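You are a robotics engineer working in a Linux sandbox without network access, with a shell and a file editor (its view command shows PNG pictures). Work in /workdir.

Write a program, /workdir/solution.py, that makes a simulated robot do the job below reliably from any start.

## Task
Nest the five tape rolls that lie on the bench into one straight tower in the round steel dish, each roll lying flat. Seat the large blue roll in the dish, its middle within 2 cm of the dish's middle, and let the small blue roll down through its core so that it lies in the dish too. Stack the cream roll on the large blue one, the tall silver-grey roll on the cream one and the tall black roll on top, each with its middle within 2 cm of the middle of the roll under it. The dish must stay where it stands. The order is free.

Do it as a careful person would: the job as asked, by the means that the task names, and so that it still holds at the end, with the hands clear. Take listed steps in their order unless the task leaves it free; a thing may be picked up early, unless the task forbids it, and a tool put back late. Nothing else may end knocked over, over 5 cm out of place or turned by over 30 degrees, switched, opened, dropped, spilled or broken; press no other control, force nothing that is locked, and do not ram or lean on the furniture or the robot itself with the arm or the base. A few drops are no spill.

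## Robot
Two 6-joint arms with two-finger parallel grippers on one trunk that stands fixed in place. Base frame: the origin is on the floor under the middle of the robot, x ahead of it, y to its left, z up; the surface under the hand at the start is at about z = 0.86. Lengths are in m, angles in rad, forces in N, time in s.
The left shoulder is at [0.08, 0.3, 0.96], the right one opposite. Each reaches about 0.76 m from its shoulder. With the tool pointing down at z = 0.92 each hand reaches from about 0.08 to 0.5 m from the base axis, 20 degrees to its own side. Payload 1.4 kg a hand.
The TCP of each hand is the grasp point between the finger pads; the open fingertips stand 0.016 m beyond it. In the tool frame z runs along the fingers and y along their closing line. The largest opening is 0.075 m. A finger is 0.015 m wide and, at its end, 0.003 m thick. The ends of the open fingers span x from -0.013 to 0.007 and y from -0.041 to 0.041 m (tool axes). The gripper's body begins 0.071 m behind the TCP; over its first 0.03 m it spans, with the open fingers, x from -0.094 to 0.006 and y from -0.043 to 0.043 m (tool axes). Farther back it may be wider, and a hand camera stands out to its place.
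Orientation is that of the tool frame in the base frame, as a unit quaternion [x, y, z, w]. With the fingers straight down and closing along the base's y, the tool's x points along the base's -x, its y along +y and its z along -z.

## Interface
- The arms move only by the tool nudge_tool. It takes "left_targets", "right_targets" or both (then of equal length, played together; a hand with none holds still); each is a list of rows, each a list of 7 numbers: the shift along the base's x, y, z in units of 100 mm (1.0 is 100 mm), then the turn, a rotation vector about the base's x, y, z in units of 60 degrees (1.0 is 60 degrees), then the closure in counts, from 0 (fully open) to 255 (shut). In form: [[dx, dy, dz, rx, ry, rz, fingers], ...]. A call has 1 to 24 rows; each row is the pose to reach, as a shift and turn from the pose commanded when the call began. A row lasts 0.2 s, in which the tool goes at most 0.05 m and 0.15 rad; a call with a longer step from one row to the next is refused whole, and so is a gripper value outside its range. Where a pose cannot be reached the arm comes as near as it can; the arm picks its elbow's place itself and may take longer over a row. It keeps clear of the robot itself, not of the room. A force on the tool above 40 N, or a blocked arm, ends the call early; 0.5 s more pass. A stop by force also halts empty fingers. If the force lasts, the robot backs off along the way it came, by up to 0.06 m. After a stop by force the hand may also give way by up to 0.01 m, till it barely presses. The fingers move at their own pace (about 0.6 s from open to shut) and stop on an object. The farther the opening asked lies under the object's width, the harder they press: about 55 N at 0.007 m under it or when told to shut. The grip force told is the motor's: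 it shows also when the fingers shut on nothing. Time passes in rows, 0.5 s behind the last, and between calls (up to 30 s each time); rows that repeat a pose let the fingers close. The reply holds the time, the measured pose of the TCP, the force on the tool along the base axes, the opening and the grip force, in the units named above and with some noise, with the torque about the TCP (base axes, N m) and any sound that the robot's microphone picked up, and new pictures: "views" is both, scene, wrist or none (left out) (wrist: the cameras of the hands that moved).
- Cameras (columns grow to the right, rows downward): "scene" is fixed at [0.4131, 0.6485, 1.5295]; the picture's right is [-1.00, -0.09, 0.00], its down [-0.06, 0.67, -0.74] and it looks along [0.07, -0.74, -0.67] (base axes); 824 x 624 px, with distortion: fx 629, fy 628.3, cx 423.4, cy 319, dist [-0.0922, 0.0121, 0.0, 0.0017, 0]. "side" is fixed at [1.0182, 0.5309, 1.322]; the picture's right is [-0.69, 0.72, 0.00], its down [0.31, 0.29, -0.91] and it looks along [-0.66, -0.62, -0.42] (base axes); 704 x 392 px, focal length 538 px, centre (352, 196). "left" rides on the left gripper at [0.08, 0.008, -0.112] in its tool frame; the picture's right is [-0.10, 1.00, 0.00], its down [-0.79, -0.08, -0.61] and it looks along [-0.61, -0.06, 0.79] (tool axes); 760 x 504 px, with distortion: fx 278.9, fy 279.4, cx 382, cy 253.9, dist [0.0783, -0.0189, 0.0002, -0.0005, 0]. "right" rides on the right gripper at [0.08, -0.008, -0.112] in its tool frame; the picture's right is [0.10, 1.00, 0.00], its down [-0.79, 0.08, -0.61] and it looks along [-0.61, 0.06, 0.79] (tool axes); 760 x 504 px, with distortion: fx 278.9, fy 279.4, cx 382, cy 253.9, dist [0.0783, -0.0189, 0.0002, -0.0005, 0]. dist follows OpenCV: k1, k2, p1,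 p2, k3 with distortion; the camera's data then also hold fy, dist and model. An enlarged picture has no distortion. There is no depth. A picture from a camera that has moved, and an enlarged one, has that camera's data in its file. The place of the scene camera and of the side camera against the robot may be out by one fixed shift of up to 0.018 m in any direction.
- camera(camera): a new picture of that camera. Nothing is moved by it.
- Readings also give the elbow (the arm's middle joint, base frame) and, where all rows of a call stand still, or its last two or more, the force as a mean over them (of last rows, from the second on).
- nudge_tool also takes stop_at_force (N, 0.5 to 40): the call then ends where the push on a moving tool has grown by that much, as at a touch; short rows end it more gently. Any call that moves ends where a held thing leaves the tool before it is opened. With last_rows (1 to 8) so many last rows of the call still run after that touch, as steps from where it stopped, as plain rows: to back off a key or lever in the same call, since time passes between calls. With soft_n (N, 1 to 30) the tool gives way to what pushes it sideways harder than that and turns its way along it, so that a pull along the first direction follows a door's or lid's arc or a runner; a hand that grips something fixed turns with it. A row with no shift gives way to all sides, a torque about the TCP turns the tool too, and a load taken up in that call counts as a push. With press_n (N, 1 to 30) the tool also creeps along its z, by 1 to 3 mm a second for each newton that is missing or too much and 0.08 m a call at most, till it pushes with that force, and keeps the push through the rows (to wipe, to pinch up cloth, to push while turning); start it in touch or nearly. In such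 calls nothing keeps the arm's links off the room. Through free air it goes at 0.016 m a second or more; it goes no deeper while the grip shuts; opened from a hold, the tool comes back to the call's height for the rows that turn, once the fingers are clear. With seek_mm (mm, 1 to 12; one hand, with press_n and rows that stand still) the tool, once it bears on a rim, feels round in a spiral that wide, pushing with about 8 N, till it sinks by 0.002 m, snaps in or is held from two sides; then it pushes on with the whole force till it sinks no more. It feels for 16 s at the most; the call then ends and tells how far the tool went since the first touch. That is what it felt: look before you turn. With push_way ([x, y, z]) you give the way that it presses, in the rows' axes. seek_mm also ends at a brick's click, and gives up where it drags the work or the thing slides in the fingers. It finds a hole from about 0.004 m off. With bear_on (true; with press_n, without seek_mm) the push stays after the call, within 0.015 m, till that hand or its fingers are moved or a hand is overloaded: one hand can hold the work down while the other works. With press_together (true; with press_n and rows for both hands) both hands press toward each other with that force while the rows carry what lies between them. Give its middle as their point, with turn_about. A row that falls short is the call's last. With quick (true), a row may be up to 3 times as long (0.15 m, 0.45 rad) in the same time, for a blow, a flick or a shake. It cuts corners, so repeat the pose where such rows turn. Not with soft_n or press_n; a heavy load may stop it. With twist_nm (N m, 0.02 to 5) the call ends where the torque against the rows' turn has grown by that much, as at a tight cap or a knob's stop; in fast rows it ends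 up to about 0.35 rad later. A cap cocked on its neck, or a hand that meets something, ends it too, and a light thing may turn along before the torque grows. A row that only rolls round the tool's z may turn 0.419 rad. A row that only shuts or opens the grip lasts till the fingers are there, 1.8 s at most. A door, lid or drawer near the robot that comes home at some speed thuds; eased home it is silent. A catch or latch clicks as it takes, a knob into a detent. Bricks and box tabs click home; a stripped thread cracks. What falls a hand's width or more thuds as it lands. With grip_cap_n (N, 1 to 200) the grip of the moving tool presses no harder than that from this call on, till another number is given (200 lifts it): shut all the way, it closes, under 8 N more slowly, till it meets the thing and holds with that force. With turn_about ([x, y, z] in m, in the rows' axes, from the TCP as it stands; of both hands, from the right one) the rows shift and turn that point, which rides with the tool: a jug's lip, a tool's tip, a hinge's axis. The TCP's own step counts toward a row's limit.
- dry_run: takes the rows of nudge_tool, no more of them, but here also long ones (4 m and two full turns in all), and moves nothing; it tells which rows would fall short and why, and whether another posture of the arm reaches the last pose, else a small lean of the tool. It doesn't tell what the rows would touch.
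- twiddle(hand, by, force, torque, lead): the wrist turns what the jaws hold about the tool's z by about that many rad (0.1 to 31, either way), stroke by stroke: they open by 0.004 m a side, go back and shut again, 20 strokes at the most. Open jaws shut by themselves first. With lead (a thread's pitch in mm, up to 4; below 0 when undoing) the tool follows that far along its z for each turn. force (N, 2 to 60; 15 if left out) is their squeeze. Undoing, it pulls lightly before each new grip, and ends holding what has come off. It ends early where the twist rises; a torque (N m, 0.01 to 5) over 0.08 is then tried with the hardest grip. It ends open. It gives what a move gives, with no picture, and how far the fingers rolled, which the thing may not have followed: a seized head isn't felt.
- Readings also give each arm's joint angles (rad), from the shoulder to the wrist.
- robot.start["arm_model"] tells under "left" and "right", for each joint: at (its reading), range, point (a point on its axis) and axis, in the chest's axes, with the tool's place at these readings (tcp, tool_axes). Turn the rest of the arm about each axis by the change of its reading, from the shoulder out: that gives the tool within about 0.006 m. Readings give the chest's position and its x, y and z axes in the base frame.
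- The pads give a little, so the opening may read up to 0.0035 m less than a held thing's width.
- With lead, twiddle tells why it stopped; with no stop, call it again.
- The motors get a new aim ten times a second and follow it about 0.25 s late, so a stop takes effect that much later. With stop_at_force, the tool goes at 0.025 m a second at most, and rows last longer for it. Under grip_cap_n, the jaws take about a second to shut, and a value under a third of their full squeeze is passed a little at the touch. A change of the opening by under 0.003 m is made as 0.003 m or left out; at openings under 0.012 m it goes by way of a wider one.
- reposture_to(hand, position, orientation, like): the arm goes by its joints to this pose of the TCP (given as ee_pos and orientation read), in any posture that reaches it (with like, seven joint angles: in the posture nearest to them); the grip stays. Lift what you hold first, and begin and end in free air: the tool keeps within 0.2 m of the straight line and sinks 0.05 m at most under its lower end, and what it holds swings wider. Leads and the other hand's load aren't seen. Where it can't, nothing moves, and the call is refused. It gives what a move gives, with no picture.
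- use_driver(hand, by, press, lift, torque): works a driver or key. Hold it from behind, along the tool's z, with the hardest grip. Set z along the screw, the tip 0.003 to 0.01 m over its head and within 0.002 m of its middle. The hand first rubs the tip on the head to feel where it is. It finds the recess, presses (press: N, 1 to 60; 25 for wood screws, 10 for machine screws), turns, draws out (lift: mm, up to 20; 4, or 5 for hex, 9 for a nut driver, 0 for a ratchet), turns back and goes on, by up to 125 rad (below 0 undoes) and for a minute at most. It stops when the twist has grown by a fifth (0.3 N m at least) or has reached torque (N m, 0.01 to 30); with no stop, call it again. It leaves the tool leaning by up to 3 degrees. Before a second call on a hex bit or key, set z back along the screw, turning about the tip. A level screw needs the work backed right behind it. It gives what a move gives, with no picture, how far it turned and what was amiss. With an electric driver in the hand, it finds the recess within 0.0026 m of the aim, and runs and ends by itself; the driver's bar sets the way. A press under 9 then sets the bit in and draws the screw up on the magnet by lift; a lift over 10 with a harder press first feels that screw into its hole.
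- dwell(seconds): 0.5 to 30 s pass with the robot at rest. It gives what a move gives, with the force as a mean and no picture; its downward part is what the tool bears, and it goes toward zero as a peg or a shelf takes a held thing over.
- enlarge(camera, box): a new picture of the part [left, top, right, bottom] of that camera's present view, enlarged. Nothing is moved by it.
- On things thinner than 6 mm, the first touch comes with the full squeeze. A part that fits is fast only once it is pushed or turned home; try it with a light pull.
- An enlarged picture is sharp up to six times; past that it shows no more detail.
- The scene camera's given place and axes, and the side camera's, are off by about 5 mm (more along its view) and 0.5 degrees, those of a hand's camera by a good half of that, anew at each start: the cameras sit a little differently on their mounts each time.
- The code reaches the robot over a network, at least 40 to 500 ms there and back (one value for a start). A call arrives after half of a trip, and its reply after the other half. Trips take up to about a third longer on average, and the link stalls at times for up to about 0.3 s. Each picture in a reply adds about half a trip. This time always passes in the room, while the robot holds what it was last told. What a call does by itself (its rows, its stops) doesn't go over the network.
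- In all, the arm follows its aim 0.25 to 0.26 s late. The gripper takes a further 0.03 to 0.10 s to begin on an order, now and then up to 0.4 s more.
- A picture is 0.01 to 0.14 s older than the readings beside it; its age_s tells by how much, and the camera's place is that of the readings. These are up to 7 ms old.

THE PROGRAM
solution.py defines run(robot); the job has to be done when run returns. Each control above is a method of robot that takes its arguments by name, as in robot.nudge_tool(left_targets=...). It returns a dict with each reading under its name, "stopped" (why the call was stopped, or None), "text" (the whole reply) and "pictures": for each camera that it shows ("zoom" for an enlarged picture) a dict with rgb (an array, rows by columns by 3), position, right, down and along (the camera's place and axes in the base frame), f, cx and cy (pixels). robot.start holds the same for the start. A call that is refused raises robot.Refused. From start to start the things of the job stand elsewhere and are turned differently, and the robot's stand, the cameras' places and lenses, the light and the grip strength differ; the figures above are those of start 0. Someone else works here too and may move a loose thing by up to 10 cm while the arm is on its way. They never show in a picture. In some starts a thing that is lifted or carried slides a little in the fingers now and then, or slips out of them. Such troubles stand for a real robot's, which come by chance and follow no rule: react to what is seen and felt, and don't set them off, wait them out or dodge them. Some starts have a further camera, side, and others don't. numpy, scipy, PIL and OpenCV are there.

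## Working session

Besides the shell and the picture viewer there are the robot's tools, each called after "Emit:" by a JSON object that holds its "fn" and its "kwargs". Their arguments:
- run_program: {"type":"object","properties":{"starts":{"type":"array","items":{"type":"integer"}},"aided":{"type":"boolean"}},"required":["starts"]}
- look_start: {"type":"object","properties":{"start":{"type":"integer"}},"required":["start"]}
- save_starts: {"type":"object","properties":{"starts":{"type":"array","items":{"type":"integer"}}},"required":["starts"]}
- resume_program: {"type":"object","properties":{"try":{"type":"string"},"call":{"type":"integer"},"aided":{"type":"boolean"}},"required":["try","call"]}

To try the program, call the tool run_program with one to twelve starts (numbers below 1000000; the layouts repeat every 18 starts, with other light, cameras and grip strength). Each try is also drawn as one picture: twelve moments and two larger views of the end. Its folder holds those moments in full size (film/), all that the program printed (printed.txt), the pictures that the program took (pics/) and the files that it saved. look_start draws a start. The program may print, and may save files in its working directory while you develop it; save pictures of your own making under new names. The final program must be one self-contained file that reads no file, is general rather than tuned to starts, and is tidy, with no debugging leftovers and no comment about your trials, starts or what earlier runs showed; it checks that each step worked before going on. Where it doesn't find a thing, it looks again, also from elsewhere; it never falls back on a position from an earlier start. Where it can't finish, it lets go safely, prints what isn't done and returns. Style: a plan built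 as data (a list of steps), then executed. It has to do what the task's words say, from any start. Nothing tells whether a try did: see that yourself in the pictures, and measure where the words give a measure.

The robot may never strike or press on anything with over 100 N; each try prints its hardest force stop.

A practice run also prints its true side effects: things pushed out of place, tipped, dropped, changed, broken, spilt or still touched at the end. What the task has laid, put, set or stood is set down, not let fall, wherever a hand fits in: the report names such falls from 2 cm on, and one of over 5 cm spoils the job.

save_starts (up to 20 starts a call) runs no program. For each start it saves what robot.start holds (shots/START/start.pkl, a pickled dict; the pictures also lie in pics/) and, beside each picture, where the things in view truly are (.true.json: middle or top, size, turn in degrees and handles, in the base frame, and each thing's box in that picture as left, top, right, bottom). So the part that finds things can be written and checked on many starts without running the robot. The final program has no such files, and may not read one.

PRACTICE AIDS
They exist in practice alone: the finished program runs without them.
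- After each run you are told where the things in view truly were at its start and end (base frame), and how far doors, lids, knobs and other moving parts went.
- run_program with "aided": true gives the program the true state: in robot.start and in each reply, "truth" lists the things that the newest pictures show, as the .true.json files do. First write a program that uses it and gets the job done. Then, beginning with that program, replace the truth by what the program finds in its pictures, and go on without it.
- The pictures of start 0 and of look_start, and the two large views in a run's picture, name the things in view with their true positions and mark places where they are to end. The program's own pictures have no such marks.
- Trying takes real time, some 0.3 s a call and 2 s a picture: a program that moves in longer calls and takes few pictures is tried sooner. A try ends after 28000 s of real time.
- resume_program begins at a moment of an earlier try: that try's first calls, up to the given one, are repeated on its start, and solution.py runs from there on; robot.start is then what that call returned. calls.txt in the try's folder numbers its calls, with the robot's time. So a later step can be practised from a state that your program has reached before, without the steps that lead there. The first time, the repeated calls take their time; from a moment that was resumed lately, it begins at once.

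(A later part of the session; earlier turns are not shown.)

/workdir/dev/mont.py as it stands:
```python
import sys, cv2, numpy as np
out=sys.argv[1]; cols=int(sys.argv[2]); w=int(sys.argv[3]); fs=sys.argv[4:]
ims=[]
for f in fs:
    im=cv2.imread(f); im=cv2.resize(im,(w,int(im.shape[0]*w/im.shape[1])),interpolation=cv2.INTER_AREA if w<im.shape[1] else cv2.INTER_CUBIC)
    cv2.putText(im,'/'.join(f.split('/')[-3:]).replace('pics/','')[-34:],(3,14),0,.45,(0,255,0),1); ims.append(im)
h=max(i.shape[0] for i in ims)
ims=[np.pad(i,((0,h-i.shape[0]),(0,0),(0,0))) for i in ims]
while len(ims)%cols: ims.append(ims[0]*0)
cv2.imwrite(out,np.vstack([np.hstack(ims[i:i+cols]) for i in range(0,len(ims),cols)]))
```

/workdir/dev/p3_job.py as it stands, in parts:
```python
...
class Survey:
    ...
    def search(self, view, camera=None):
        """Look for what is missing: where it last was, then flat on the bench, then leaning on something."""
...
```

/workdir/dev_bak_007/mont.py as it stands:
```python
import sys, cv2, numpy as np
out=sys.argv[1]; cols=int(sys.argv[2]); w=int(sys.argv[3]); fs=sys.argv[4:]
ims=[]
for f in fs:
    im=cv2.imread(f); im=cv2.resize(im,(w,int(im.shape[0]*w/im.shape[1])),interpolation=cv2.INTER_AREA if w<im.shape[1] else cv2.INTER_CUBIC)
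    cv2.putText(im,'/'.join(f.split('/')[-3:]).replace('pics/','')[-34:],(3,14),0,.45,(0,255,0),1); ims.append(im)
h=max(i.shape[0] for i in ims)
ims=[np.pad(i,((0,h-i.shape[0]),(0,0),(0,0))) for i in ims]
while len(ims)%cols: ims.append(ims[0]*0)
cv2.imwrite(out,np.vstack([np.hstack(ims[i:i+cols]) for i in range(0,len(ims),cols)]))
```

```bash
cd /workdir && cat dev/p2_arm.py
```

```text
# -------------------------------------------------------------------- the arms

FULL_GAP = 0.075


class Arm:
    """One arm.  Its pose is the reading, put right by what its camera has seen of things on the map."""

    def __init__(self, robot, name):
        self.robot, self.name = robot, name
        self.twist = Rot.identity()     # from the tool as read to the tool as it is
        self.bias = np.zeros(3)         # from the map to the readings
        self.oriented = False           # whether it has learnt these two
        self.closure = 0
        self.roll = self.hold = None    # what it carries, and where that is in the tool frame
        self.take_readings(robot.start)
        self.aim = self.reading.position[2]     # the height it was last told
        joints = np.array(robot.start["arm_model"][name]["point"]) + robot.start["chest position"]
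        self.base = joints[0] * [1, 1, 0]
        self.shoulder = across(joints[1] - joints[0]), joints[1][2]
        self.links = np.linalg.norm(joints[3] - joints[1]), np.linalg.norm(joints[4] - joints[3])

    def take_readings(self, reply):
        self.reading = Pose(np.array(reply[f"{self.name}_ee_pos"]), Rot.from_quat(reply[f"{self.name}_orientation"]))
        self.gap = reply[f"{self.name}_finger_gap"]

    @property
    def pose(self):
        return Pose(self.reading.position - self.bias, self.reading.rotation * self.twist)

    @property
    def load(self):
        """The place of the carried roll."""
        return self.pose.to_base(self.hold)

    @property
    def pinching(self):
        return self.gap > 0.005

    @property
    def slump(self):
        """How far the tool may sink on its way, once friction and what it bears on no longer hold it up."""
        return max(self.reading.position[2] - self.aim + 0.012 + (self.roll.sag if self.roll else 0), 0)

    def heading(self, point):
        return np.arctan2(*(point - self.base)[1::-1])

    def spare_reach(self, pose):
        """How far a pose is within the arm's reach (m); an angle to a joint's end counts a tenth."""
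        tool = (pose.rotation * self.twist.inv()).as_matrix()
        wrist = pose.position + self.bias + tool @ [-0.044, 0, -0.1663] - self.base
        ahead = unit(wrist * [1, 1, 0])
        forward, upward = tool[:, 2] @ ahead, tool[2, 2]
        droop = np.pi - np.arctan2(forward, -upward)
        out = across(wrist) - 0.074 * np.sin(droop) - self.shoulder[0]
        up = wrist[2] - 0.074 * np.cos(droop) - self.shoulder[1]
        upper, fore = self.links
        span = np.hypot(out, up)
        forearm = np.arctan2(out, up) + np.arccos(np.clip((span ** 2 + fore ** 2 - upper ** 2) / (2 * span * fore), -1, 1))
        roll = np.arccos(np.clip(tool[:, 0] @ (np.cos(droop) * ahead - np.sin(droop) * UP), -1, 1))
        angles = 1.77 - (droop - forearm), 1.29 + (droop - forearm), 2.05 - roll, np.hypot(forward, upward) - 0.2
        return min(upper + fore - span, span - 0.15, 0.1 * min(angles))

    def within_reach(self, pose):
        """The pose, drawn back toward the shoulder if it is too far off."""
        back = unit((self.base - pose.position) * [1, 1, 0]) * 0.002
        for _ in range(40):
            if self.spare_reach(pose) > 0.003 or self.spare_reach(pose.shifted(back)) < self.spare_reach(pose):
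                break
            pose = pose.shifted(back)
        return pose

    def follow(self, poses, pace=0.03, look=False):
        """Move through the poses, by pace (m) a row at most; with look, return the hand camera's view."""
        path = [self.pose]
        for pose in poses:
            last = path[-1]
            rows = max(np.linalg.norm(pose.position - last.position) / pace,
                       (pose.rotation * last.rotation.inv()).magnitude() / min(0.12, 6 * pace))
            rows = max(1, int(np.ceil(rows)))
            path += [last.towards(pose, k / rows) for k in range(1, rows + 1)]
        path[-1:] = [path[-2].towards(path[-1], share) for share in (0.6, 0.9, 1, 1)]
        for k in range(0, len(path) - 1, 24):
            start, last_call = path[k], k + 25 >= len(path)
            rows = [[*map(float, (pose.position - start.position) * 10),
                     *map(float, (pose.rotation * start.rotation.inv()).as_rotvec() * 3 / np.pi), self.closure]
                    for pose in path[k + 1:k + 25]]
            reply = self.robot.nudge_tool(**{f"{self.name}_targets": rows},
                                          views="wrist" if look and last_call else "none")
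            self.take_readings(reply)
            self.aim = self.reading.position[2] if reply["stopped"] else self.aim + rows[-1][2] / 10
            if reply["stopped"]:
                raise Trouble(f"the {self.name} arm was stopped: {reply['stopped']}")
            if self.roll and not self.pinching:
                raise Trouble(f"the {self.roll.name} left the fingers")
        return self.view(reply["pictures"][self.name]) if look else None

    def move(self, pose, pace=0.012):
        """A short, slow move, as far as the reach allows; returns the hand camera's view."""
        return self.follow([self.within_reach(pose)], pace, look=True)

    def rise(self, height):
        """Go straight up, drawing back only from where the reach ends."""
        start = self.pose
        self.follow([self.within_reach(start.shifted(z * UP)) for z in np.linspace(0, height, 7)[1:]], pace=0.012)

    def set_gap(self, gap):
        self.closure = int(np.clip(round(255 * (1 - gap / FULL_GAP)), 0, 255))
        self.follow([self.pose] * 2)

    def view(self, picture):
        view = View(picture)
        view.carry(self.reading, self.pose)
        return view.without([self.pose.points(part) for part in hand_parts(self.gap)])

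    def level_by(self, view, place):
        """Learn the tool's true lean from a thing that lies level; puts the view and the thing's place right."""
        before = self.pose
        self.twist = self.reading.rotation.inv() * turn_onto(place.axis, UP) * before.rotation
        view.carry(before, self.pose)
        return Place(self.pose.to_base(before.to_tool(place)).top, UP)

    def body(self):
        """Points all over the hand and its load, in the tool frame."""
        points = hand_points(self.gap)
        return np.vstack([points, self.hold.rims(self.roll)]) if self.roll else points


def wall_pinch(roll, pitch, side):
    """Where a roll is in the tool frame when the fingers, at that pitch, pinch its wall squarely."""
    sin, cos = np.sin(pitch), np.cos(pitch)
    depth = min(roll.pinch, 0.62 * roll.bore / np.tan(pitch))
    corner = 0.016 * sin - 0.006 * cos
    back = corner - depth * np.tan(pitch)
    front = corner + 0.012 * cos + max(depth - 0.012 * sin, 0) * max(np.tan(np.radians(42) - pitch), 0)
    inner = np.sqrt(max(roll.bore ** 2 - ((front - back) / 2) ** 2, 0))
    top = np.array([(front + back) / 2, side * (roll.radius + inner) / 2, depth - 0.016 * cos - 0.006 * sin])
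    return Pose(np.zeros(3), pointing(0, pitch)).to_tool(Place(top, UP))


def pose_for(hold, place, heading):
    """The tool's pose, facing a heading, at which what it holds comes to a place."""
    rotation = turn_onto(hold.axis, -UP)
    facing = np.cross(rotation.apply([0, 1, 0]), UP)
    rotation = Rot.from_euler("ZY", [heading, np.pi]) * Rot.from_euler("z", -np.arctan2(facing[1], facing[0])) * rotation
    rotation = turn_onto(UP, place.axis) * rotation
    return Pose(place.top - rotation.apply(hold.top), rotation)


def slantwise(pose):
    """The direction between straight up and back along the fingers."""
    return unit(1.5 * UP - pose.rotation.apply(UP))
```

```bash
cd /workdir && cat dev/p3_job.py
```

```text
# --------------------------------------------------------------------- the map

def lying_at(shape, point):
    """The place of a thing that lies flat on the bench under a point."""
    return Place(np.r_[point[:2], BENCH_Z + shape.foot + shape.height], UP)


def seat(step, base):
    """Where a step's roll belongs, its base being at that place."""
    return Place(base.top + (step.roll.height - step.inside * step.base.height) * UP, UP)


def covering(shape, place, places):
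    """The rolls that lie over a thing, the highest first."""
    above = [roll for roll, other in places.items() if roll not in (DISH, shape)
             and across(other.top - place.top) < shape.radius + roll.radius - 0.015
             and other.top[2] > place.top[2] + 0.004
             and other.top[2] - roll.height + roll.radius * np.sin(other.tilt) > place.top[2] - 0.012]
    return sorted(above, key=lambda roll: -places[roll].top[2])


def headroom(points, places):
    """How far the points have to rise to pass over the bench and the things on it."""
    need = BENCH_Z + 0.03 - points[:, 2].min()
    for shape, place in places.items():
        over = across(points - place.top) < shape.radius + 0.03
        if over.any():
            need = max(need, place.rims(shape)[:, 2].max() + 0.022 - points[over, 2].min())
    return need


def sight(view, shape, expected, places, spread, lean):
    """Search a view for a thing, allowing for what the other things hide of it."""
    rolls = {roll: place for roll, place in places.items() if roll not in (DISH, shape)}
    if shape is DISH:
        sunk = any(across(place.top - expected.top) < 0.04 and place.top[2] < expected.top[2]
                   for place in rolls.values())
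    else:
        dish = places.get(DISH)
        sunk = bool(dish and across(dish.top - expected.top) < 0.04 and expected.top[2] < dish.top[2] + 0.008)
    farthest = across(expected.top - view.origin) + 0.04
    view = view.without([place.rims(roll) for roll, place in rolls.items()
                         if place.top[2] > expected.top[2] + 0.012 and across(place.top - view.origin) < farthest])
    return locate(view, replace(shape, sunk=sunk), expected, spread, lean)


class Survey:
    """A search for all the things, in one view after another."""

    def __init__(self, robot):
        self.robot = robot
        self.last = {}          # where each thing was last known to be
        self.found = {}
        self.too_high = {}      # by how much a fixed camera's given place is too high

    @property
    def missing(self):
        return [shape for shape in THINGS if shape not in self.found]

    def begin(self, places):
        self.last.update(places)
        self.found = {}

    def search_fixed(self, camera):
        view = View(self.robot.camera(camera=camera)["pictures"][camera])
        if not self.last:
            misses = [place.top[2] - lying_at(shape, place.top).top[2]
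                      for shape, place in assign(view, THINGS, {}).items()]
            self.too_high[camera] = np.median(misses or [0])
        view.origin = view.origin - self.too_high.get(camera, self.too_high.get("scene", 0)) * UP
        self.search(view, camera)

    def search(self, view, camera=None):
        """Look for what is missing: where it last was, then flat on the bench, then leaning on something."""
        on_bench = cache(lambda: assign(view, self.missing, self.found))
        self.find_dish(view, camera, self.last.get(DISH)) or self.find_dish(view, camera, on_bench().get(DISH))
        for roll in self.lost_rolls():
            self.examine(view, camera, roll, self.last.get(roll))
        for roll in self.lost_rolls():
            self.examine(view, camera, roll, on_bench().get(roll))
        for near in (None, DISH):
            for roll in self.lost_rolls():
                if roll in self.last:
                    middle = lying_at(roll, self.last.get(near, self.last[roll]).top).shifted(0.04 * UP)
                    fit = locate(view, roll, middle, np.array([0.12, 0.12, 0.05]), 0.7, self.found)
                    self.examine(view, camera, roll, fit.place if fit.colour > 0.5 else None)

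    def lost_rolls(self):
        """Goes through the missing rolls, from the highest down; one that is covered counts as found."""
        rolls = [shape for shape in self.missing if shape is not DISH]
        for roll in sorted(rolls, key=lambda roll: -self.last[roll].top[2] if roll in self.last else 0):
            if roll not in self.found:
                yield roll
            for other, place in self.contents().items():
                if other is not DISH and covering(other, place, self.found):
                    self.found.setdefault(other, place)

    def contents(self):
        """The dish and what was last in it."""
        dish = self.last.get(DISH)
        return {shape: place for shape, place in self.last.items() if dish and across(place.top - dish.top) < 0.03}

    def find_dish(self, view, camera, guess):
        """Find the dish, and take its contents along if it has moved; or set the view right by it."""
        if guess is None:
            return False
        guess, last, contents = lying_at(DISH, guess.top), self.last.get(DISH), self.contents()
        shifted = {shape: place.shifted(guess.top - last.top) for shape, place in contents.items()}
        fit = sight(self.closer(view, camera, guess), DISH, guess, shifted, 0.02, 0.005 if camera else 0.08)
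        if fit.sure:
            seen = Place(view.at_height(fit.place.top, guess.top[2]), UP)
            unmoved = last and across(seen.top - last.top) < (0.006 if camera == "scene" else 0.03)
            dish = self.found.setdefault(DISH, last if unmoved else seen)
            view.origin = view.origin + (dish.top - seen.top) * (camera != "scene")
            self.last.update({shape: place.shifted(dish.top - last.top) for shape, place in contents.items()})
        return fit.sure

    def examine(self, view, camera, roll, guess):
        """Take a close look for a roll at a guessed place."""
        if guess is not None:
            fit = sight(self.closer(view, camera, guess), roll, guess, self.found, 0.02, 0.08)
            place = self.settled(view, roll, fit.place)
            taken = clashes(roll, place.top[None], place.axis[None], self.found)[0]
            if fit.sure and fit.merit > 2 and fit.colour > 0.2 and not taken:
                self.found[roll] = place

    def closer(self, view, camera, place):
        """An enlargement of a fixed camera's view around a place."""
        if camera is None:
            return view
        half = view.size / 7
        middle = np.clip(view.project(place.top), half, view.size - half)
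        reply = self.robot.enlarge(camera=camera, box=[int(v) for v in np.r_[middle - half, middle + half]])
        zoomed = View(reply["pictures"]["zoom"], 2, view.bench)
        zoomed.origin = view.origin
        return zoomed

    def settled(self, view, roll, place):
        """A level roll is at the height of the bench, or of its place in the tower, if the sighting agrees."""
        for known in filter(None, (self.contents().get(roll), lying_at(roll, place.top))):
            top = view.at_height(place.top, known.top[2])
            level = max(place.tilt, known.tilt) < 0.07
            if level and abs((place.top - top)[2]) < 0.019 and across(top - known.top) < 0.04:
                return Place(top, UP)
        return place


# --------------------------------------------------------------------- the job

PITCHES = np.radians(np.arange(20, 66, 5))
TURNS = np.radians(np.arange(-45, 46, 15))
DETOUR = 0.008      # the effort of putting a roll down on the way
ROUNDS = 24


@dataclass(frozen=True)
class Move:
    """A way to take a roll to a goal: the arm, and where the roll is in its tool frame."""
    effort: float
    goal: Place
    arm: Arm = None
    hold: Place = None


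class Job:
    """The map of the things, and the moves that work through the plan."""

    def __init__(self, robot):
        self.robot = robot
        self.arms = [Arm(robot, "left"), Arm(robot, "right")]
        self.places = {}    # where each thing lies; a carried roll isn't in it
        self.search = Survey(robot)
        self.spots = {}     # where each roll first lay on the bench, so that nothing strange does
        self.setbacks = 0
        self.fruitless = 0  # surveys in a row that missed something needed

    def seated(self, step):
        if step.roll not in self.places or step.base not in self.places:
            return False
        place = self.places[step.roll]
        miss = place.top - seat(step, self.places[step.base]).top
        return across(miss) < (0.018 if step.inside else 0.014) and abs(miss[2]) < 0.012 and place.tilt < 0.07

    # ------------------------------------------------------------------ looking

    def survey(self):
        """Map all things afresh: by the fixed cameras, and what they miss by the hand cameras."""
        self.search.begin(self.places)
        for camera in ("scene", "side"):
            if self.search.missing and camera in self.robot.start["pictures"]:
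                self.search.search_fixed(camera)
        for arm in self.arms:
            for heading in np.array([0.2, -0.3, -0.8]) * np.sign(arm.base[1]):
                if self.search.missing:
                    position = arm.base + [0.28 * np.cos(heading), 0.28 * np.sin(heading), BENCH_Z + 0.2]
                    self.search.search(self.travel(arm, Pose(position, pointing(heading, 0.45)), look=True))
            self.park(arm)
        self.places = dict(self.search.found)
        self.spots = {**{shape: place.top for shape, place in self.places.items() if shape is not DISH}, **self.spots}

    def sight_lying(self, arm, view, shape, spread, lean):
        """Where the hand camera shows a thing of the map, or None.  A level one also shows how the tool leans."""
        known = self.places[shape]
        fit = sight(view, shape, known, {**self.places, arm.roll: arm.load} if arm.roll else self.places, spread, lean)
        if not fit.sure:
            return None
        return arm.level_by(view, fit.place) if known.tilt < 0.01 else fit.place

    def sight_roll(self, arm, view, roll, spread, lean):
        """Find a roll of the map afresh.  Its height is the map's, so it sets that of the arm right."""
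        place = self.sight_lying(arm, view, roll, spread, lean)
        if place is None:
            raise Trouble(f"the {roll.name} isn't where it was")
        rise = (place.top - self.places[roll].top) * UP
        arm.bias, self.places[roll] = arm.bias + rise, place.shifted(-rise)

    def sight_base(self, arm, view, base, spread, lean):
        """Set the arm's readings right by a part of the tower; tells whether it was seen."""
        place = self.sight_lying(arm, view, base, spread, lean)
        if place:
            arm.bias = arm.bias + place.top - self.places[base].top
        return place is not None

    def sight_load(self, arm, view):
        """Find the carried roll afresh, as it may have slid in the fingers; tells whether its place is known."""
        fit = sight(view, arm.roll, arm.load, self.places, 0.005, 0.06)
        if fit.edges < 0.75:
            slid = sight(view, arm.roll, arm.load.shifted(-0.01 * UP), self.places, 0.025, 0.35)
            if slid.merit > max(1.3 * fit.merit, 2):
                fit = slid
        if fit.sure:
            arm.hold = arm.pose.to_tool(fit.place)
        return fit.edges > 0.58

    def take_bearings(self, arm):
        """Learn how an arm's readings stand to the map, from a look at the top of the tower."""
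        arm.bias, arm.twist = np.zeros(3), Rot.identity()
        shape = (covering(DISH, self.places[DISH], self.places) + [DISH])[0]
        top = self.places[shape].top
        back = 0.09 * unit((arm.base - top) * [1, 1, 0])
        view = self.travel(arm, Pose(top + back + 0.07 * UP, pointing(arm.heading(top), 0.45)), look=True)
        arm.oriented = self.sight_base(arm, view, shape, 0.035, 0.1)
        if not arm.oriented:
            raise Trouble(f"the {shape.name} isn't where it was")

    # ----------------------------------------------------------------- planning

    def approach(self, arm, roll, hold, place):
        """The easiest way to have a hold on a roll at a place: its effort, and the heading (None if there is none)."""
        hand, options = hand_points(roll.wall + 0.01), [(np.inf, None)]
        others = {shape: other for shape, other in self.places.items() if shape is not roll}
        for turn in TURNS:
            heading = arm.heading(place.top) + turn
            pose = pose_for(hold, place, heading)
            reach = min(arm.spare_reach(pose.shifted(shift)) for shift in (0, 0.02 * UP))
            if reach > 0.003:
                room = clearances(pose.points(hand), others)
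                if room.min() > -0.008:
                    strain = 0.5 * max(0.03 - reach, 0) + 0.004 * turn ** 2
                    options.append((strain + np.maximum(0.012 - room, 0).sum(), heading))
        return min(options, key=lambda option: option[0])

    def best_move(self, roll, start, goal):
        """The arm and the hold that serve best at both ends; after setbacks the choice is varied."""
        moves, whim = [], np.random.default_rng(self.setbacks)
        for arm, pitch, side in product(self.arms, PITCHES, (-1, 1)):
            hold = wall_pinch(roll, pitch, side)
            effort = 0.012 * abs(pitch - 0.5) + 0.25 * max(pitch - 0.8, 0) ** 2 + 0.001 * self.setbacks * whim.random()
            effort += sum(self.approach(arm, roll, hold, place)[0] for place in (start, goal))
            moves.append(Move(effort, goal, arm, hold))
        return min(moves, key=lambda move: move.effort)

    def free_spots(self, roll):
        """Places on the bench where a roll can be put down."""
        spots = [lying_at(roll, point) for shape, point in self.spots.items() if shape.radius > roll.radius - 0.003]
        return [spot for spot in spots if all(across(spot.top - place.top) > roll.radius + shape.radius + 0.003
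                                              for shape, place in self.places.items())]

    def route(self, roll, goal):
        """The first move of a roll toward a goal: straight there, or to a spot from where it is easier to take."""
        direct = self.best_move(roll, self.places[roll], goal)
        options = [(direct.effort, direct)]
        for spot in self.free_spots(roll):
            onward = self.best_move(roll, spot, goal).effort + DETOUR
            if onward < direct.effort:
                move = self.best_move(roll, self.places[roll], spot)
                options.append((move.effort + onward, move))
        return min(options, key=lambda option: option[0])[1]

    # ------------------------------------------------------------------- moving

    def way_over(self, arm, goal):
        """Poses from the arm's to a goal, no higher over the things on the way than it takes to clear them."""
        start, body = arm.pose, arm.body()
        count = 2 + int(across(goal.position - start.position) / 0.02)
        poses = [start.towards(goal, share) for share in np.linspace(0, 1, count)]
        heights = np.array([pose.position[2] + headroom(pose.points(body), self.places) for pose in poses])
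        heights += arm.slump + (0 if arm.roll else 0.012)
        heights[[0, -1]] = np.maximum(heights[[0, -1]], [start.position[2], goal.position[2]])
        heights = (heights - 0.02 * np.abs(np.subtract.outer(range(count), range(count)))).max(1)
        heights = np.minimum(np.maximum.accumulate(heights), np.maximum.accumulate(heights[::-1])[::-1])
        return [pose.shifted((z - pose.position[2]) * UP) for pose, z in zip(poses, heights)]

    def travel(self, arm, goal, look=False):
        """Rise till the hand is clear of everything, then go to a pose."""
        for _ in range(6):
            way = self.way_over(arm, goal)
            lack = (way[0].position - arm.pose.position)[2]
            if lack < 0.006:
                return arm.follow([arm.within_reach(pose) for pose in way[1:] + [goal]], look=look)
            arm.rise(lack)
        raise Trouble(f"the {arm.name} hand doesn't get clear")

    def park(self, arm):
        rest = Pose(arm.base + [0.19, 0, BENCH_Z + 0.11], pointing(0, 0.2))
        if across(rest.position - arm.pose.position) > 0.04:
            self.travel(arm, rest)
            arm.aim = arm.reading.position[2]

    def heading_for(self, arm, roll, hold, place):
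        heading = self.approach(arm, roll, hold, place)[1]
        if heading is None:
            raise Trouble(f"the {arm.name} hand can't reach there with its hold on the {roll.name}")
        return heading

    def pick(self, arm, roll, hold):
        """Close in on a roll by sight, pinch its wall and lift it."""
        if not arm.oriented:
            self.take_bearings(arm)
        pose = pose_for(hold, self.places[roll], self.heading_for(arm, roll, hold, self.places[roll]))
        arm.set_gap(roll.wall + (0.012 if across(self.places[roll].top - self.places[DISH].top) < 0.02 else 0.02))
        self.sight_roll(arm, self.travel(arm, pose.shifted(0.065 * slantwise(pose)), look=True), roll, 0.025, 0.08)
        heading = self.heading_for(arm, roll, hold, self.places[roll])
        for height, slack, tries in ((roll.pinch + 0.016, 0.005, 5), (0.0, 0.003, 4)):
            for _ in range(tries):
                view = arm.move(pose_for(hold, self.places[roll], heading).shifted(height * UP))
                self.sight_roll(arm, view, roll, 0.008, 0.04)
                miss = pose_for(hold, self.places[roll], heading).position + height * UP - arm.pose.position
                if across(miss) < slack and abs(miss[2]) < slack + 0.2 * height or arm.slump > 0.035:
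                    break
            if across(miss) > slack + 0.004 or abs(miss[2]) > 0.006 + height:
                raise Trouble(f"the fingers don't get round the wall of the {roll.name}")
        arm.set_gap(0)
        if not -0.005 < arm.gap - roll.wall < 0.012:
            raise Trouble(f"the fingers missed the wall of the {roll.name}")
        arm.roll, arm.hold = roll, arm.pose.to_tool(self.places.pop(roll))
        self.sight_load(arm, arm.move(arm.pose.shifted(0.04 * UP)))

    def let_down(self, arm, goal, heading, into=None):
        """Lower the roll to a goal by short moves, aimed by sight till it is into its base; tells if it got there."""
        entry, slack = (into.height, 0.0025) if into else (0.0, 0.005)
        pressed = 0.0
        for _ in range(24):
            miss, before = arm.load.top - goal.top, arm.pose.position[2]
            height = miss[2]
            if height < 0.001 or (height < 0.005 and pressed > 0.008):
                return across(miss) < 0.009
            if pressed > 0.028:
                break
            if across(miss) < slack or height < entry:
                drop = min(0.013, height + 0.002)
            else:
                drop = max(height - entry - 0.022 - 0.4 * across(miss), 0)
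            view = arm.move(pose_for(arm.hold, goal.shifted((height - drop) * UP), heading), pace=0.008)
            pressed = max(pressed + drop - (before - arm.pose.position[2]), 0)
            if arm.load.top[2] > goal.top[2] + entry - 0.003:
                self.sight_load(arm, view)
            if into and arm.load.top[2] > goal.top[2] + entry + 0.005:
                self.sight_base(arm, view, into, 0.005, 0.03)
        return False

    def release(self, arm, goal, play):
        """Open the fingers by some play and draw them out of the roll."""
        roll = arm.roll
        self.places[roll], arm.roll = Place(np.r_[arm.load.top[:2], goal.top[2]], UP), None
        arm.set_gap(arm.gap + play)
        arm.rise(roll.pinch + 0.01 + arm.slump)

    def put(self, arm, step):
        """Carry the roll to beside its base for a look at that, let it down onto its seat and let go."""
        goal, into = seat(step, self.places[step.base]), step.base if step.inside else None
        for _ in range(3):
            heading = self.heading_for(arm, arm.roll, arm.hold, goal)
            outward = np.sign(arm.hold.top[1]) * pointing(heading, 0).apply([0, 1, 0])
            beside = goal.shifted(0.06 * outward + (0.04 + step.inside * step.base.height) * UP)
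            view = self.travel(arm, pose_for(arm.hold, beside, heading), look=True)
            if not self.sight_load(arm, view):
                raise Trouble(f"the {step.roll.name} has slid out of sight")
            if not self.sight_base(arm, view, step.base, 0.02, 0.06):
                raise Trouble(f"the {step.base.name} isn't where it was")
            if self.let_down(arm, goal.shifted(0.0025 * step.inside * outward), heading, into):
                return self.release(arm, goal, 0.007 if into else 0.014)
        raise Trouble(f"the {step.roll.name} doesn't go down onto its seat")

    def put_down(self, arm, spots):
        """Set the carried roll down on the bench, at the easiest of some spots."""
        options = [(*self.approach(arm, arm.roll, arm.hold, spot), spot) for spot in spots]
        _, heading, spot = min(options, key=lambda option: option[0] + 0.01 * across(option[2].top - arm.load.top))
        heading = arm.heading(spot.top) if heading is None else heading
        self.sight_load(arm, self.travel(arm, pose_for(arm.hold, spot.shifted(0.035 * UP), heading), look=True))
        self.let_down(arm, spot.shifted(-0.005 * UP), heading)
        self.release(arm, spot, 0.014)

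    # ------------------------------------------------------------ the whole job

    def advance(self, step):
        """Make one move toward a step: seat its roll, pass it nearer, or take away a roll that is in its way."""
        for shape in (DISH, step.base, step.roll):
            if shape not in self.places:
                self.fruitless += 1
                raise Trouble(f"the {shape.name} is nowhere to be seen")
        self.fruitless = 0
        goal = seat(step, self.places[step.base])
        others = {shape: place for shape, place in self.places.items() if shape is not step.roll}
        in_the_way = [roll for shape in (step.roll, step.base) for roll in covering(shape, self.places[shape], others)]
        if in_the_way:
            roll = in_the_way[0]
            moves = [self.best_move(roll, self.places[roll], spot) for spot in self.free_spots(roll)]
            move = min(moves + [Move(np.inf, goal)], key=lambda move: move.effort)
        else:
            roll, move = step.roll, self.route(step.roll, goal)
        if move.effort == np.inf:
            raise Trouble(f"no hand can take the {roll.name} anywhere")
        self.pick(move.arm, roll, move.hold)
        if move.goal is goal:
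            self.put(move.arm, step)
        else:
            self.put_down(move.arm, [move.goal])

    def clear_hands(self):
        """Put down or let go of whatever is held, and draw both hands back."""
        for arm in self.arms:
            if arm.roll and arm.pinching:
                self.put_down(arm, self.free_spots(arm.roll) or [lying_at(arm.roll, arm.load.top)])
            if arm.roll:
                self.places[arm.roll], arm.roll = lying_at(arm.roll, arm.load.top), None
            if arm.closure == 255:
                arm.set_gap(arm.gap + 0.012)
            if arm.pose.position[2] < BENCH_Z + 0.07:
                arm.rise(0.07)
            self.park(arm)

    def execute(self, plan):
        """Work through the plan, with a fresh survey before each move and at the end; returns the steps left."""
        for _ in range(ROUNDS):
            try:
                self.clear_hands()
                self.survey()
                left = [step for step in plan if not self.seated(step)]
                if not left:
                    return []
                self.advance(left[0])
            except (Trouble, self.robot.Refused) as trouble:
                print(f"Setback: {trouble}.")
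                self.setbacks += 1
            if self.fruitless > 2:
                break
        with suppress(Trouble, self.robot.Refused):
            self.clear_hands()
            self.survey()
        return [step for step in plan if not self.seated(step)]


def run(robot):
    left = Job(robot).execute(PLAN)
    for step in left:
        print(f"Not done: the {step.roll.name} isn't seated {'in' if step.inside else 'on'} the {step.base.name}.")
    if not left:
        print("The tower stands in the dish.")
```

```bash
cd /workdir && cat dev/p4_debug.py; cat dev/build.sh; cat dev/dig.py
```

```text
# ======================= DEBUG WRAPPER (not in the final file) =======================
import pickle as _pk, time as _tm, traceback as _tb, os as _os
np.set_printoptions(suppress=True, precision=1, linewidth=220)
_ORDER = [BLUE, DISH, SMALL, CREAM, GREY, BLACK]
_D = dict(truth={}, n=0, calls=0, t=0.0)
_LOGF = []
def _log(*a):
    _LOGF.append('%d ' % _D['calls'] + ' '.join(str(x) for x in a))
def _mm(v): return '[' + ' '.join('%.0f' % x for x in np.atleast_1d(v) * 1000) + ']'
def _key(shape): return shape.name.split()[0][:5]
class _Proxy:
    def __init__(s, robot):
        s._r = robot; s.start = robot.start; s.Refused = robot.Refused; s._note(robot.start)
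    def _note(s, r):
        _D['t'] = r.get('t', _D['t'])
        for t in r.get('truth') or []:
            sz = t.get('size', [0, 0, 0]); nm = t['name']
            if nm in ('masking tape', 'screw dish', 'insulating tape', 'duct tape'):
                _D.setdefault('seen', []).append(t)
        if r.get('truth'):
            _D['truth'] = [t for t in r['truth'] if t['name'] in ('masking tape', 'screw dish', 'insulating tape', 'duct tape')]
    def __getattr__(s, k):
        f = getattr(s._r, k)
        def call(**kw):
            r = f(**kw); _D['calls'] += 1; s._note(r)
            for h in ('left', 'right'):
                if h + '_targets' in kw:
                    row = kw[h + '_targets'][-1]; p = np.array(r[h + '_ee_pos'])
                    moved = p - _D.get(h, np.array(s.start[h + '_ee_pos']))
                    notes = [l for l in r['text'].split('\n') if not l.startswith(('left_', 'right_', 'chest', 't:')) and 'allow a turn' not in l and 'picture' not in l.lower()]
                    _log('  move', h[0], len(kw[h + '_targets']), 'ask', _mm(np.array(row[:3]) / 10), 'got', _mm(moved), 'z%.0f' % (p[2] * 1000), 'F%.0f' % np.linalg.norm(r[h + '_force']), 'gap %.1f/%d' % (r[h + '_finger_gap'] * 1000, row[6]), r['stopped'] or '', ' '.join(notes)[:200])
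                    _D[h] = p
            return r
        return call
def _true_of(shape, near):
    nm = {'large': 'masking tape', 'cream': 'masking tape', 'dish': 'screw dish', 'small': 'insulating tape'}.get(_key(shape), 'duct tape')
    c = [t for t in _D['truth'] if t['name'] == nm] if _D['truth'] else []
    if not c: return None
    tops = [np.array(t['centre']) + [0, 0, (shape.height + shape.foot) / 2] for t in c]
    k = int(np.argmin([np.linalg.norm(p - near) for p in tops]))
    return tops[k], c[k]['tilt']
_locate, _Vinit = locate, View.__init__
def _vinit(self, picture, shrink=1, bench=None):
    _Vinit(self, picture, shrink, bench); self._rgb = cv2.resize(picture['rgb'], tuple(int(v) for v in self.size), interpolation=cv2.INTER_AREA)
View.__init__ = _vinit
def locate(view, shape, expected, spread, lean, *a, **k):
    t0 = _tm.process_time(); fit = _locate(view, shape, expected, spread, lean, *a, **k); _D['n'] += 1
    tr = _true_of(shape, fit.place.top)
    _log('  fit#%d' % _D['n'], _key(shape) + ('*' if shape.sunk else ''), 'e%.2f c%.1f m%.1f' % (fit.edges, fit.colour, fit.merit), 'OK' if fit.sure else 'NO', 'd', _mm(fit.place.top - expected.top), 'ax', np.degrees(fit.place.axis[:2]),
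         ('err %s T%s t%s' % (_mm(fit.place.top - tr[0]), _mm(tr[0]), tr[1])) if tr else '')
    im = view._rgb[:, :, ::-1].copy(); im[view.hidden > 0] = im[view.hidden > 0] // 2 + np.uint8([0, 0, 20])
    L = outline(view, shape, fit.place.top[None], fit.place.axis[None], 64)[0]; uv, seen = L.pixels, L.facing
    for u in uv[seen & view.pixels(uv)[2]]: cv2.circle(im, (int(round(u[0])), int(round(u[1]))), 1, (0, 255, 0) if fit.sure else (0, 0, 255), -1)
    _os.makedirs('fits', exist_ok=True); cv2.imwrite('fits/%03d.jpg' % _D['n'], im, [1, 88])
    v = copy(view); v.edge_gaps = v.tone = None
    _pk.dump(dict(rgb=cv2.imencode('.png', view._rgb)[1], hidden=cv2.imencode('.png', view.hidden)[1], origin=view.origin, axes=view.axes, focal=view.focal, centre=view.centre, dist=view.dist, bench=view.bench,
                  shape=shape.name, sunk=shape.sunk, expected=(expected.top, expected.axis), spread=spread, lean=lean, fit=(fit.place.top, fit.place.axis, fit.edges, fit.colour, fit.length), true=tr), open('fits/%03d.pkl' % _D['n'], 'wb')) if _SAVE else None
    return fit
_SAVE = False
def _wrap(cls, name):
    f = getattr(cls, name)
    def g(self, *a, **k):
        if name not in ('sight_load', 'park'): _log(name.upper(), *[(_key(x) if isinstance(x, Shape) else _key(x.roll) if isinstance(x, Step) else x.name if isinstance(x, Arm) else round(float(x), 4) if isinstance(x, float) else '') for x in a])
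        if name == 'release' and _D['truth']:
            tr = _true_of(a[0].roll, a[0].load.top)
            if tr: _log('TRUE', 'drop%.0f' % ((tr[0][2] - a[1].top[2]) * 1000), 't%s' % tr[1])
        r = f(self, *a, **k)
        if name == 'route' and r.arm: _log('   ->', r.arm.name, 'pitch %.0f' % np.degrees(np.arccos(-r.hold.axis[2])), 'hold', _mm(r.hold.top), 'effort', _mm(r.effort), 'to', _mm(r.goal.top))
        if name == 'take_bearings': _log('   -> bias', _mm(a[0].bias), 'twist', np.degrees(a[0].twist.as_rotvec()))
        if name == 'sight_load': _LOGF[-1] += ' hold %s %s' % (_mm(a[0].hold.top), np.degrees([np.arctan2(-a[0].hold.axis[0], -a[0].hold.axis[2]), a[0].hold.axis[1]]))
        if name == 'survey': _log('   ->', {_key(s): _mm(p.top) for s, p in self.places.items()})
        return r
    setattr(cls, name, g)
for _n in ('survey', 'take_bearings', 'route', 'pick', 'put', 'let_down', 'release', 'park', 'sight_load', 'clear_hands', 'put_down', 'set_aside'):
    if hasattr(Job, _n): _wrap(Job, _n)
_Tinit = Trouble.__init__
def _tinit(self, *a): _Tinit(self, *a); _log('TROUBLE', *a)
Trouble.__init__ = _tinit
_run = run
def run(robot):
    try:
        _run(_Proxy(robot))
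    except Exception:
        _log(_tb.format_exc()); print(_tb.format_exc()[-700:])
    open('log.txt', 'w').write('\n'.join(_LOGF) + '\n')
#!/bin/bash
cd /workdir
if [ "$1" = final ]; then cat dev/p1_vision.py dev/p2_arm.py dev/p3_job.py > solution.py
else cat dev/p1_vision.py dev/p2_arm.py dev/p3_job.py dev/p4_debug.py > solution.py; fi
python3 -c "import ast;ast.parse(open('solution.py').read())"; wc -l solution.py
"""digest of a run's log: routes, weak fits, release heights, forces"""
import sys,re,glob
for run in sys.argv[1:]:
  for d in sorted(glob.glob('/workdir/runs/'+run)):
    L=open(d+'/log.txt').read().split('\n'); out=[]; F=0; lastT=None; ctx=''; cur=None
    for l in L:
        w=l.split()
        if len(w)<2: continue
        if w[1].isupper(): ctx=w[1]
        if w[1]=='ROUTE': cur=w[2]
        if w[1]=='->' and 'pitch' in l: out.append('\n  %s %s %s%s:'%(w[0],cur,w[2][0],w[4]))
        m=re.search(r' F(\d+) ',l)
        if m and int(m[1])>=16: out.append('F%s@%s'%(m[1],w[0]))
        m=re.search(r'fit#(\d+) (\S+) e(\S+) c(\S+) m(\S+) (OK|NO) d \[(.*?)\]',l)
        if m:
            e,c,mer=map(float,m.group(3,4,5)); dd=[abs(int(x)) for x in m[7].split()]
            if m[6]=='NO' or e<0.72 or mer<1.2 or c<0.35: out.append('%s#%s(%s %s e%.2f c%.1f m%.1f)'%(m[6],m[1],ctx[:4].lower(),m[2],e,c,mer))
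            elif ctx=='LET_DOWN' and max(dd)>4: out.append('jump#%s(%s %s)'%(m[1],m[2],m[7]))
        if w[1]=='LET_DOWN': n0=int(w[0])
        if w[1]=='RELEASE': out.append('[down %d calls]'%(int(w[0])-n0))
        if w[1]=='TRUE': out.append(' '.join(w[2:]))
        if w[1]=='TROUBLE': out.append('!!%s %s'%(w[0],' '.join(w[2:])[:70]))
        if 'Traceback' in l: out.append('!!!!TRACEBACK')
    print(d.split('/')[-1],' '.join(out))
```

```bash
cd /workdir && grep -n -B32 "TRUE drop18" runs/012_start13/log.txt | cut -c1-230
```

```text
222-121   move r 5 ask [0 0 0] got [-2 -0 -2] z983 F0 gap 39.1/121  
223-122   move r 20 ask [296 -119 -1] got [295 -118 2] z985 F3 gap 39.1/121  
224-122   fit#83 black e0.91 c1.0 m7.7 OK d [16 -24 -6] ax [0.9 0.8] err [20 -30 -6] T[565 -370 908] t0
225-123   move r 8 ask [29 -26 -33] got [29 -25 -34] z951 F6 gap 39.1/121  
226-123   fit#84 black e0.90 c1.0 m7.4 OK d [0 -1 0] ax [ 0.  -0.1] err [21 -29 0] T[565 -370 908] t0
227-124   move r 7 ask [0 -2 -38] got [2 -3 -33] z918 F1 gap 39.1/121  
228-124   fit#85 black e0.89 c1.0 m6.3 OK d [-0 0 -0] ax [-0. -0.] err [21 -29 -0] T[565 -370 908] t0
229-125   move r 4 ask [-3 1 -5] got [-5 1 -10] z908 F5 gap 39.1/121  
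230-125   fit#86 black e0.89 c1.0 m5.7 OK d [-0 -0 -0] ax [-0.  0.] err [21 -29 -0] T[565 -370 908] t0
231-126   move r 4 ask [2 0 5] got [2 0 2] z910 F1 gap 39.1/121  
232-126   fit#87 black e0.89 c1.0 m5.9 OK d [0 1 1] ax [-0.  0.] err [21 -28 1] T[565 -370 908] t0
233-127   move r 4 ask [1 1 3] got [1 -0 3] z914 F2 gap 39.1/121  
234-127   fit#88 black e0.89 c1.0 m6.1 OK d [-0 -0 0] ax [ 0. -0.] err [21 -29 0] T[565 -370 908] t0
235-128   move r 5 ask [0 0 0] got [-0 -1 -0] z913 F2 gap 20.7/255  
236-129   move r 7 ask [0 0 40] got [-7 2 23] z937 F5 gap 20.7/255  
237-129   fit#89 black e0.92 c1.0 m6.1 OK d [1 1 0] ax [ 2.5 -0.7] err [23 -28 0] T[558 -368 931] t3 hold [-6 49 -4] [30.  -0.4]
238-129 PUT right black
239-130   move r 9 ask [0 0 17] got [1 -1 19] z956 F5 gap 20.7/255  
240-131   move r 24 ask [-137 446 101] got [-134 439 107] z1063 F2 gap 20.2/255  
241-132   move r 8 ask [-24 73 8] got [-20 80 14] z1077 F7 gap 19.8/255  
242-132   fit#90 black e0.78 c1.0 m4.3 OK d [0 -1 1] ax [-6.1 -5.1] err [13 3 24] T[380 114 1048] t6 hold [-6 48 -5] [24.3 -2. ]
243-132   fit#91 silve e0.90 c1.0 m4.7 OK d [6 11 24] ax [ 0.6 -3.5] err [13 8 23] T[410 71 972] t0
244-132 LET_DOWN right  0.538 
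245-133   move r 11 ask [14 -58 -1] got [11 -62 -16] z1060 F9 gap 19.8/255  
246-133   fit#92 black e0.82 c1.0 m4.9 OK d [-0 0 -0] ax [1.7 2. ] err [10 -11 -20] T[389 61 1049] t1 hold [-6 48 -5] [24.6 -2.2]
247-134   move r 6 ask [15 14 -1] got [21 20 11] z1071 F13 gap 19.8/255  
248-134   fit#93 black e0.77 c1.0 m4.3 OK d [0 0 0] ax [-2.3 -2.5] err [10 -10 -15] T[409 80 1057] t5 hold [-6 48 -4] [24.4 -2.2]
249-135   move r 6 ask [-8 -7 -12] got [-13 -11 -15] z1056 F9 gap 19.8/255  
250-135   fit#94 black e0.82 c1.0 m4.9 OK d [-0 -0 -0] ax [1.4 1. ] err [9 -9 -20] T[397 68 1045] t1 hold [-6 48 -4] [24.5 -2.2]
251-136   move r 5 ask [8 7 -0] got [9 8 -6] z1050 F3 gap 19.8/255  
252-136   fit#95 black e0.79 c1.0 m4.6 OK d [-0 0 -0] ax [0.5 0.5] err [10 -9 -18] T[405 75 1037] t1 hold [-6 48 -4] [24.5 -2.2]
253-136 RELEASE right  0.014
254:136 TRUE drop18 t1
```

```bash
cd /workdir && cat > dev/t_z.py <<'EOF'
import sys,re,glob
for run in sys.argv[1:]:
  for d in sorted(glob.glob('/workdir/runs/'+run)):
    L=open(d+'/log.txt').read().split('\n'); cur=None; seq=[]
    for l in L:
        w=l.split()
        if len(w)<2: continue
        if w[1]=='PUT': cur=w[3]; seq=[]
        m=re.search(r' z(\d+) F(\d+)',l)
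        if m: z=int(m[1]); F=m[2]
        m=re.search(r'fit#\d+ (\S+) .* OK .*err \[(.*?)\] T\[(.*?)\] t(\d+).* hold',l)
        if m and cur in ('silve','black','cream'):
            seq.append('%d(%s)'%(z-int(m[3].split()[2]),m[2].split()[2]))
        if w[1]=='TRUE' and cur in ('silve','black','cream'):
            print(d[-11:],cur,' '.join(seq),w[2]); cur=None
EOF
python3 dev/t_z.py '012_*' '009_*' '008_*'
```

```text
012_start11 cream 5(3) 5(-1) 5(-1) 6(-1) 4(-2) drop3
012_start11 silve -1(3) -1(0) 0(0) 0(1) 1(1) 0(0) drop2
012_start11 black -6(0) -5(-1) -6(-2) -6(-1) -6(-1) drop2
012_start12 cream -3(1) -2(-1) -2(-1) -2(-1) -2(-0) -2(-1) drop1
012_start12 silve -13(1) -12(-2) -13(-3) -13(-2) -13(-3) -13(-3) drop2
012_start12 black 4(5) 1(-4) 1(-3) 2(-3) 1(-3) drop4
012_start13 cream -7(1) -5(0) -5(0) -6(-0) -6(1) -5(-0) drop1
012_start13 silve -14(1) -14(-1) -14(-2) -14(-1) -14(-1) -14(-1) drop1
012_start13 black 29(24) 11(-20) 14(-15) 11(-20) 13(-18) drop18
/012_start5 cream -9(1) -8(-1) -9(0) -9(-1) -8(-1) drop1
/012_start5 silve -15(3) -16(-2) -17(-1) -16(-1) -16(-1) drop1
/012_start5 black  drop1
/012_start5 black -2(2) -2(1) drop2
/012_start8 cream -2(1) -1(-1) -1(-1) -2(-1) -2(-1) -2(-1) -1(-1) drop3
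/012_start8 silve -3(2) -3(0) -4(0) -4(-0) -5(-1) drop2
/012_start8 black 3(2) 4(0) 4(0) 3(0) 3(0) 3(-0) drop2
/012_start9 cream 2(1) 2(-2) 1(-2) 1(-1) 2(-2) drop1
/012_start9 silve -5(2) -5(-0) -6(-1) -6(-1) -6(-1) drop1
/012_start9 black -10(1) -10(-0) -9(1) -9(1) -9(1) -10(-0) drop2
009_start10 cream 1(2) 0(-2) 0(-1) -1(-2) 0(-1) 0(-1) drop1
009_start10 silve -9(-1) -8(-1) -9(-1) -8(-1) -8(-1) drop2
009_start10 black -8(-3) -7(-1) -7(-0) -8(-1) -7(-0) -7(-1) drop2
/009_start2 cream 5(3) 6(-1) 5(-0) 5(-1) 3(-1) 4(-1) drop1
/009_start2 silve -4(2) -3(-0) -3(0) -4(-1) -4(-1) -4(-1) drop2
/009_start2 black 10(-2) 10(-0) 11(-0) drop1
/009_start3 cream -9(-1) -6(-1) -6(-0) -8(-1) -9(-1) -9(-1) -8(-2) drop1
/009_start3 silve -23(-1) -24(-2) -24(-1) -23(-1) -24(-1) -24(-2) drop2
/009_start3 black 15(9) 11(-3) 12(-3) 11(-4) drop3
/009_start6 cream 9(3) 9(-3) 8(-3) 8(-3) 8(-3) 7(-3) drop2
/009_start6 silve 1(-1) 0(-2) 1(-1) 1(-1) 2(0) 2(0) 0(-2) drop2
/009_start6 black 8(-4) 6(-3) 6(-3) 7(-2) 7(-3) drop2
/009_start7 cream 3(3) 3(-1) 3(-1) 2(-1) 3(-1) drop2
/009_start7 silve -15(3) -14(-0) -15(-1) -16(-2) -17(-2) drop2
/009_start7 cream 5(-5) 1(-2) 5(-1) 5(-1) 4(-1) 4(-1) drop2
/009_start7 silve -6(-9) -6(0) -5(0) -5(1) -5(0) -5(1) drop2
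/009_start7 black -4(1) -6(-2) -5(-1) -5(-2) drop2
```

```bash
cd /workdir && python3 dev/mont.py /tmp/m.png 2 700 runs/012_start13/fits/090.jpg runs/012_start13/fits/091.jpg runs/012_start13/fits/092.jpg runs/012_start13/fits/095.jpg; sed -n 125,140p runs/012_start13/calls.txt | cut -c1-200
```

```text
125 270.1 s nudge_tool
126 272.1 s nudge_tool
127 274.0 s nudge_tool
128 276.3 s nudge_tool
129 278.5 s nudge_tool
130 281.4 s nudge_tool
131 287.0 s nudge_tool
132 289.4 s nudge_tool
133 292.9 s nudge_tool
134 295.2 s nudge_tool
135 297.5 s nudge_tool
136 299.7 s nudge_tool
137 302.0 s nudge_tool
138 304.4 s nudge_tool
139 309.8 s nudge_tool
140 310.0 s camera
```

View /tmp/m.png

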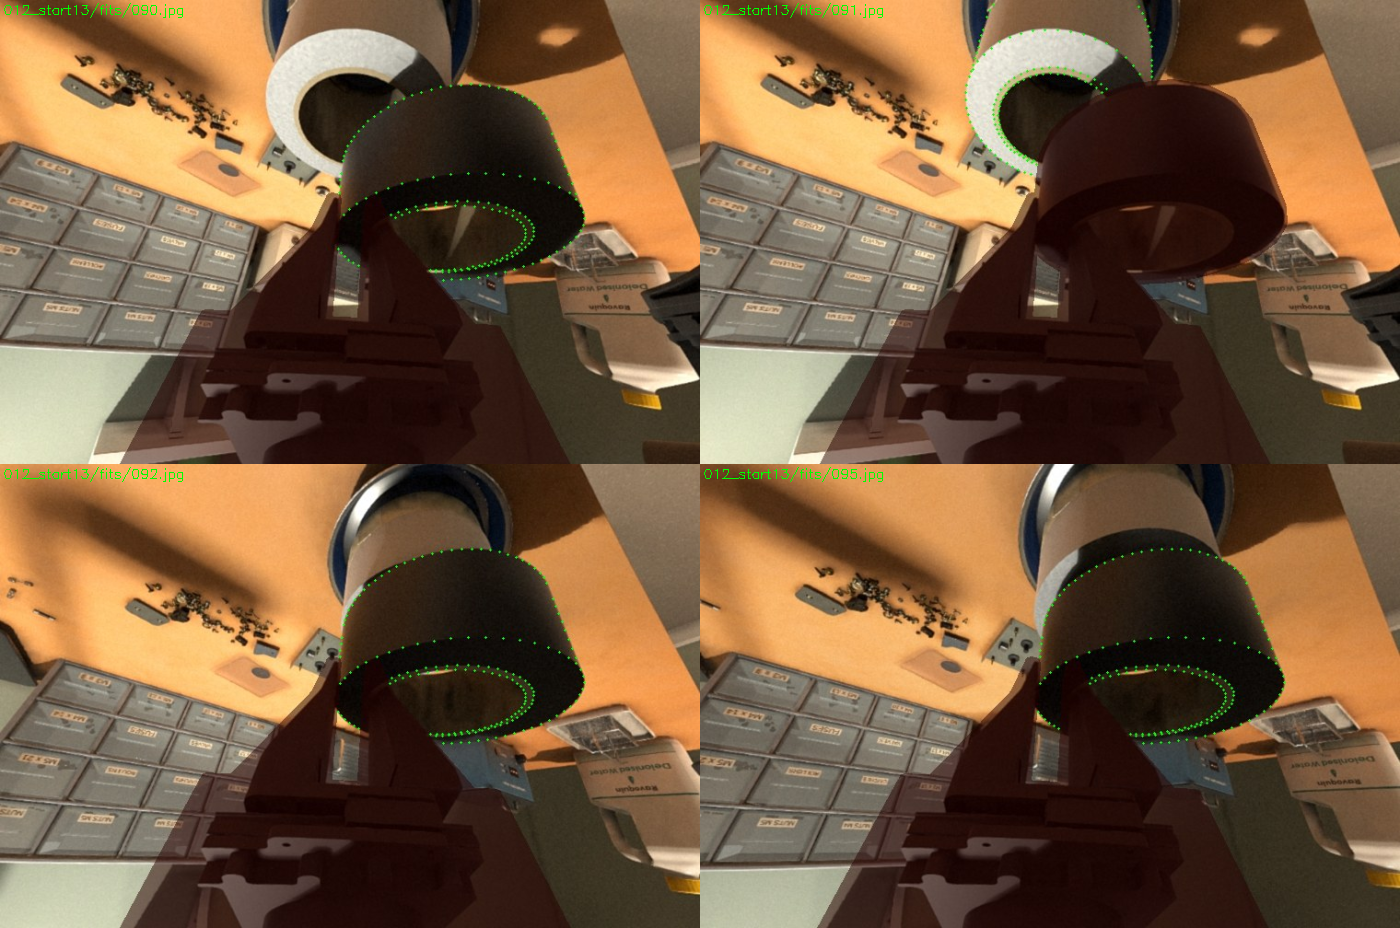

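```bash
cd /workdir && cat > solution.py <<'EOF'
import numpy as np
def show(r, tag):
    tr=[t for t in r.get('truth') or [] if t['name']=='duct tape']
    tr=max(tr,key=lambda t:t['centre'][2]) if tr else None
    print(tag,'t%.2f'%r['t'],np.round(np.array(r['right_ee_pos'])*1000,1),'F',r['right_force'], (np.round(np.array(tr['centre'])*1000,1),tr['tilt']) if tr else '', [p.get('age_s') for p in r.get('pictures',{}).values()], r['right_joint angles'] if 'right_joint angles' in r else '')
def run(robot):
    show(robot.start,'start')
    for k in range(12):
        r=robot.camera(camera='right')
        try: show(r,'cam')
        except Exception as e: print('cam',list(r.keys()), [(np.round(np.array(p['position'])*1000,1)) for p in r['pictures'].values()], [np.round(np.array(t['centre'])*1000,1) for t in r.get('truth') or [] if t['name']=='duct tape'])
EOF
```

```text
(no output)
```

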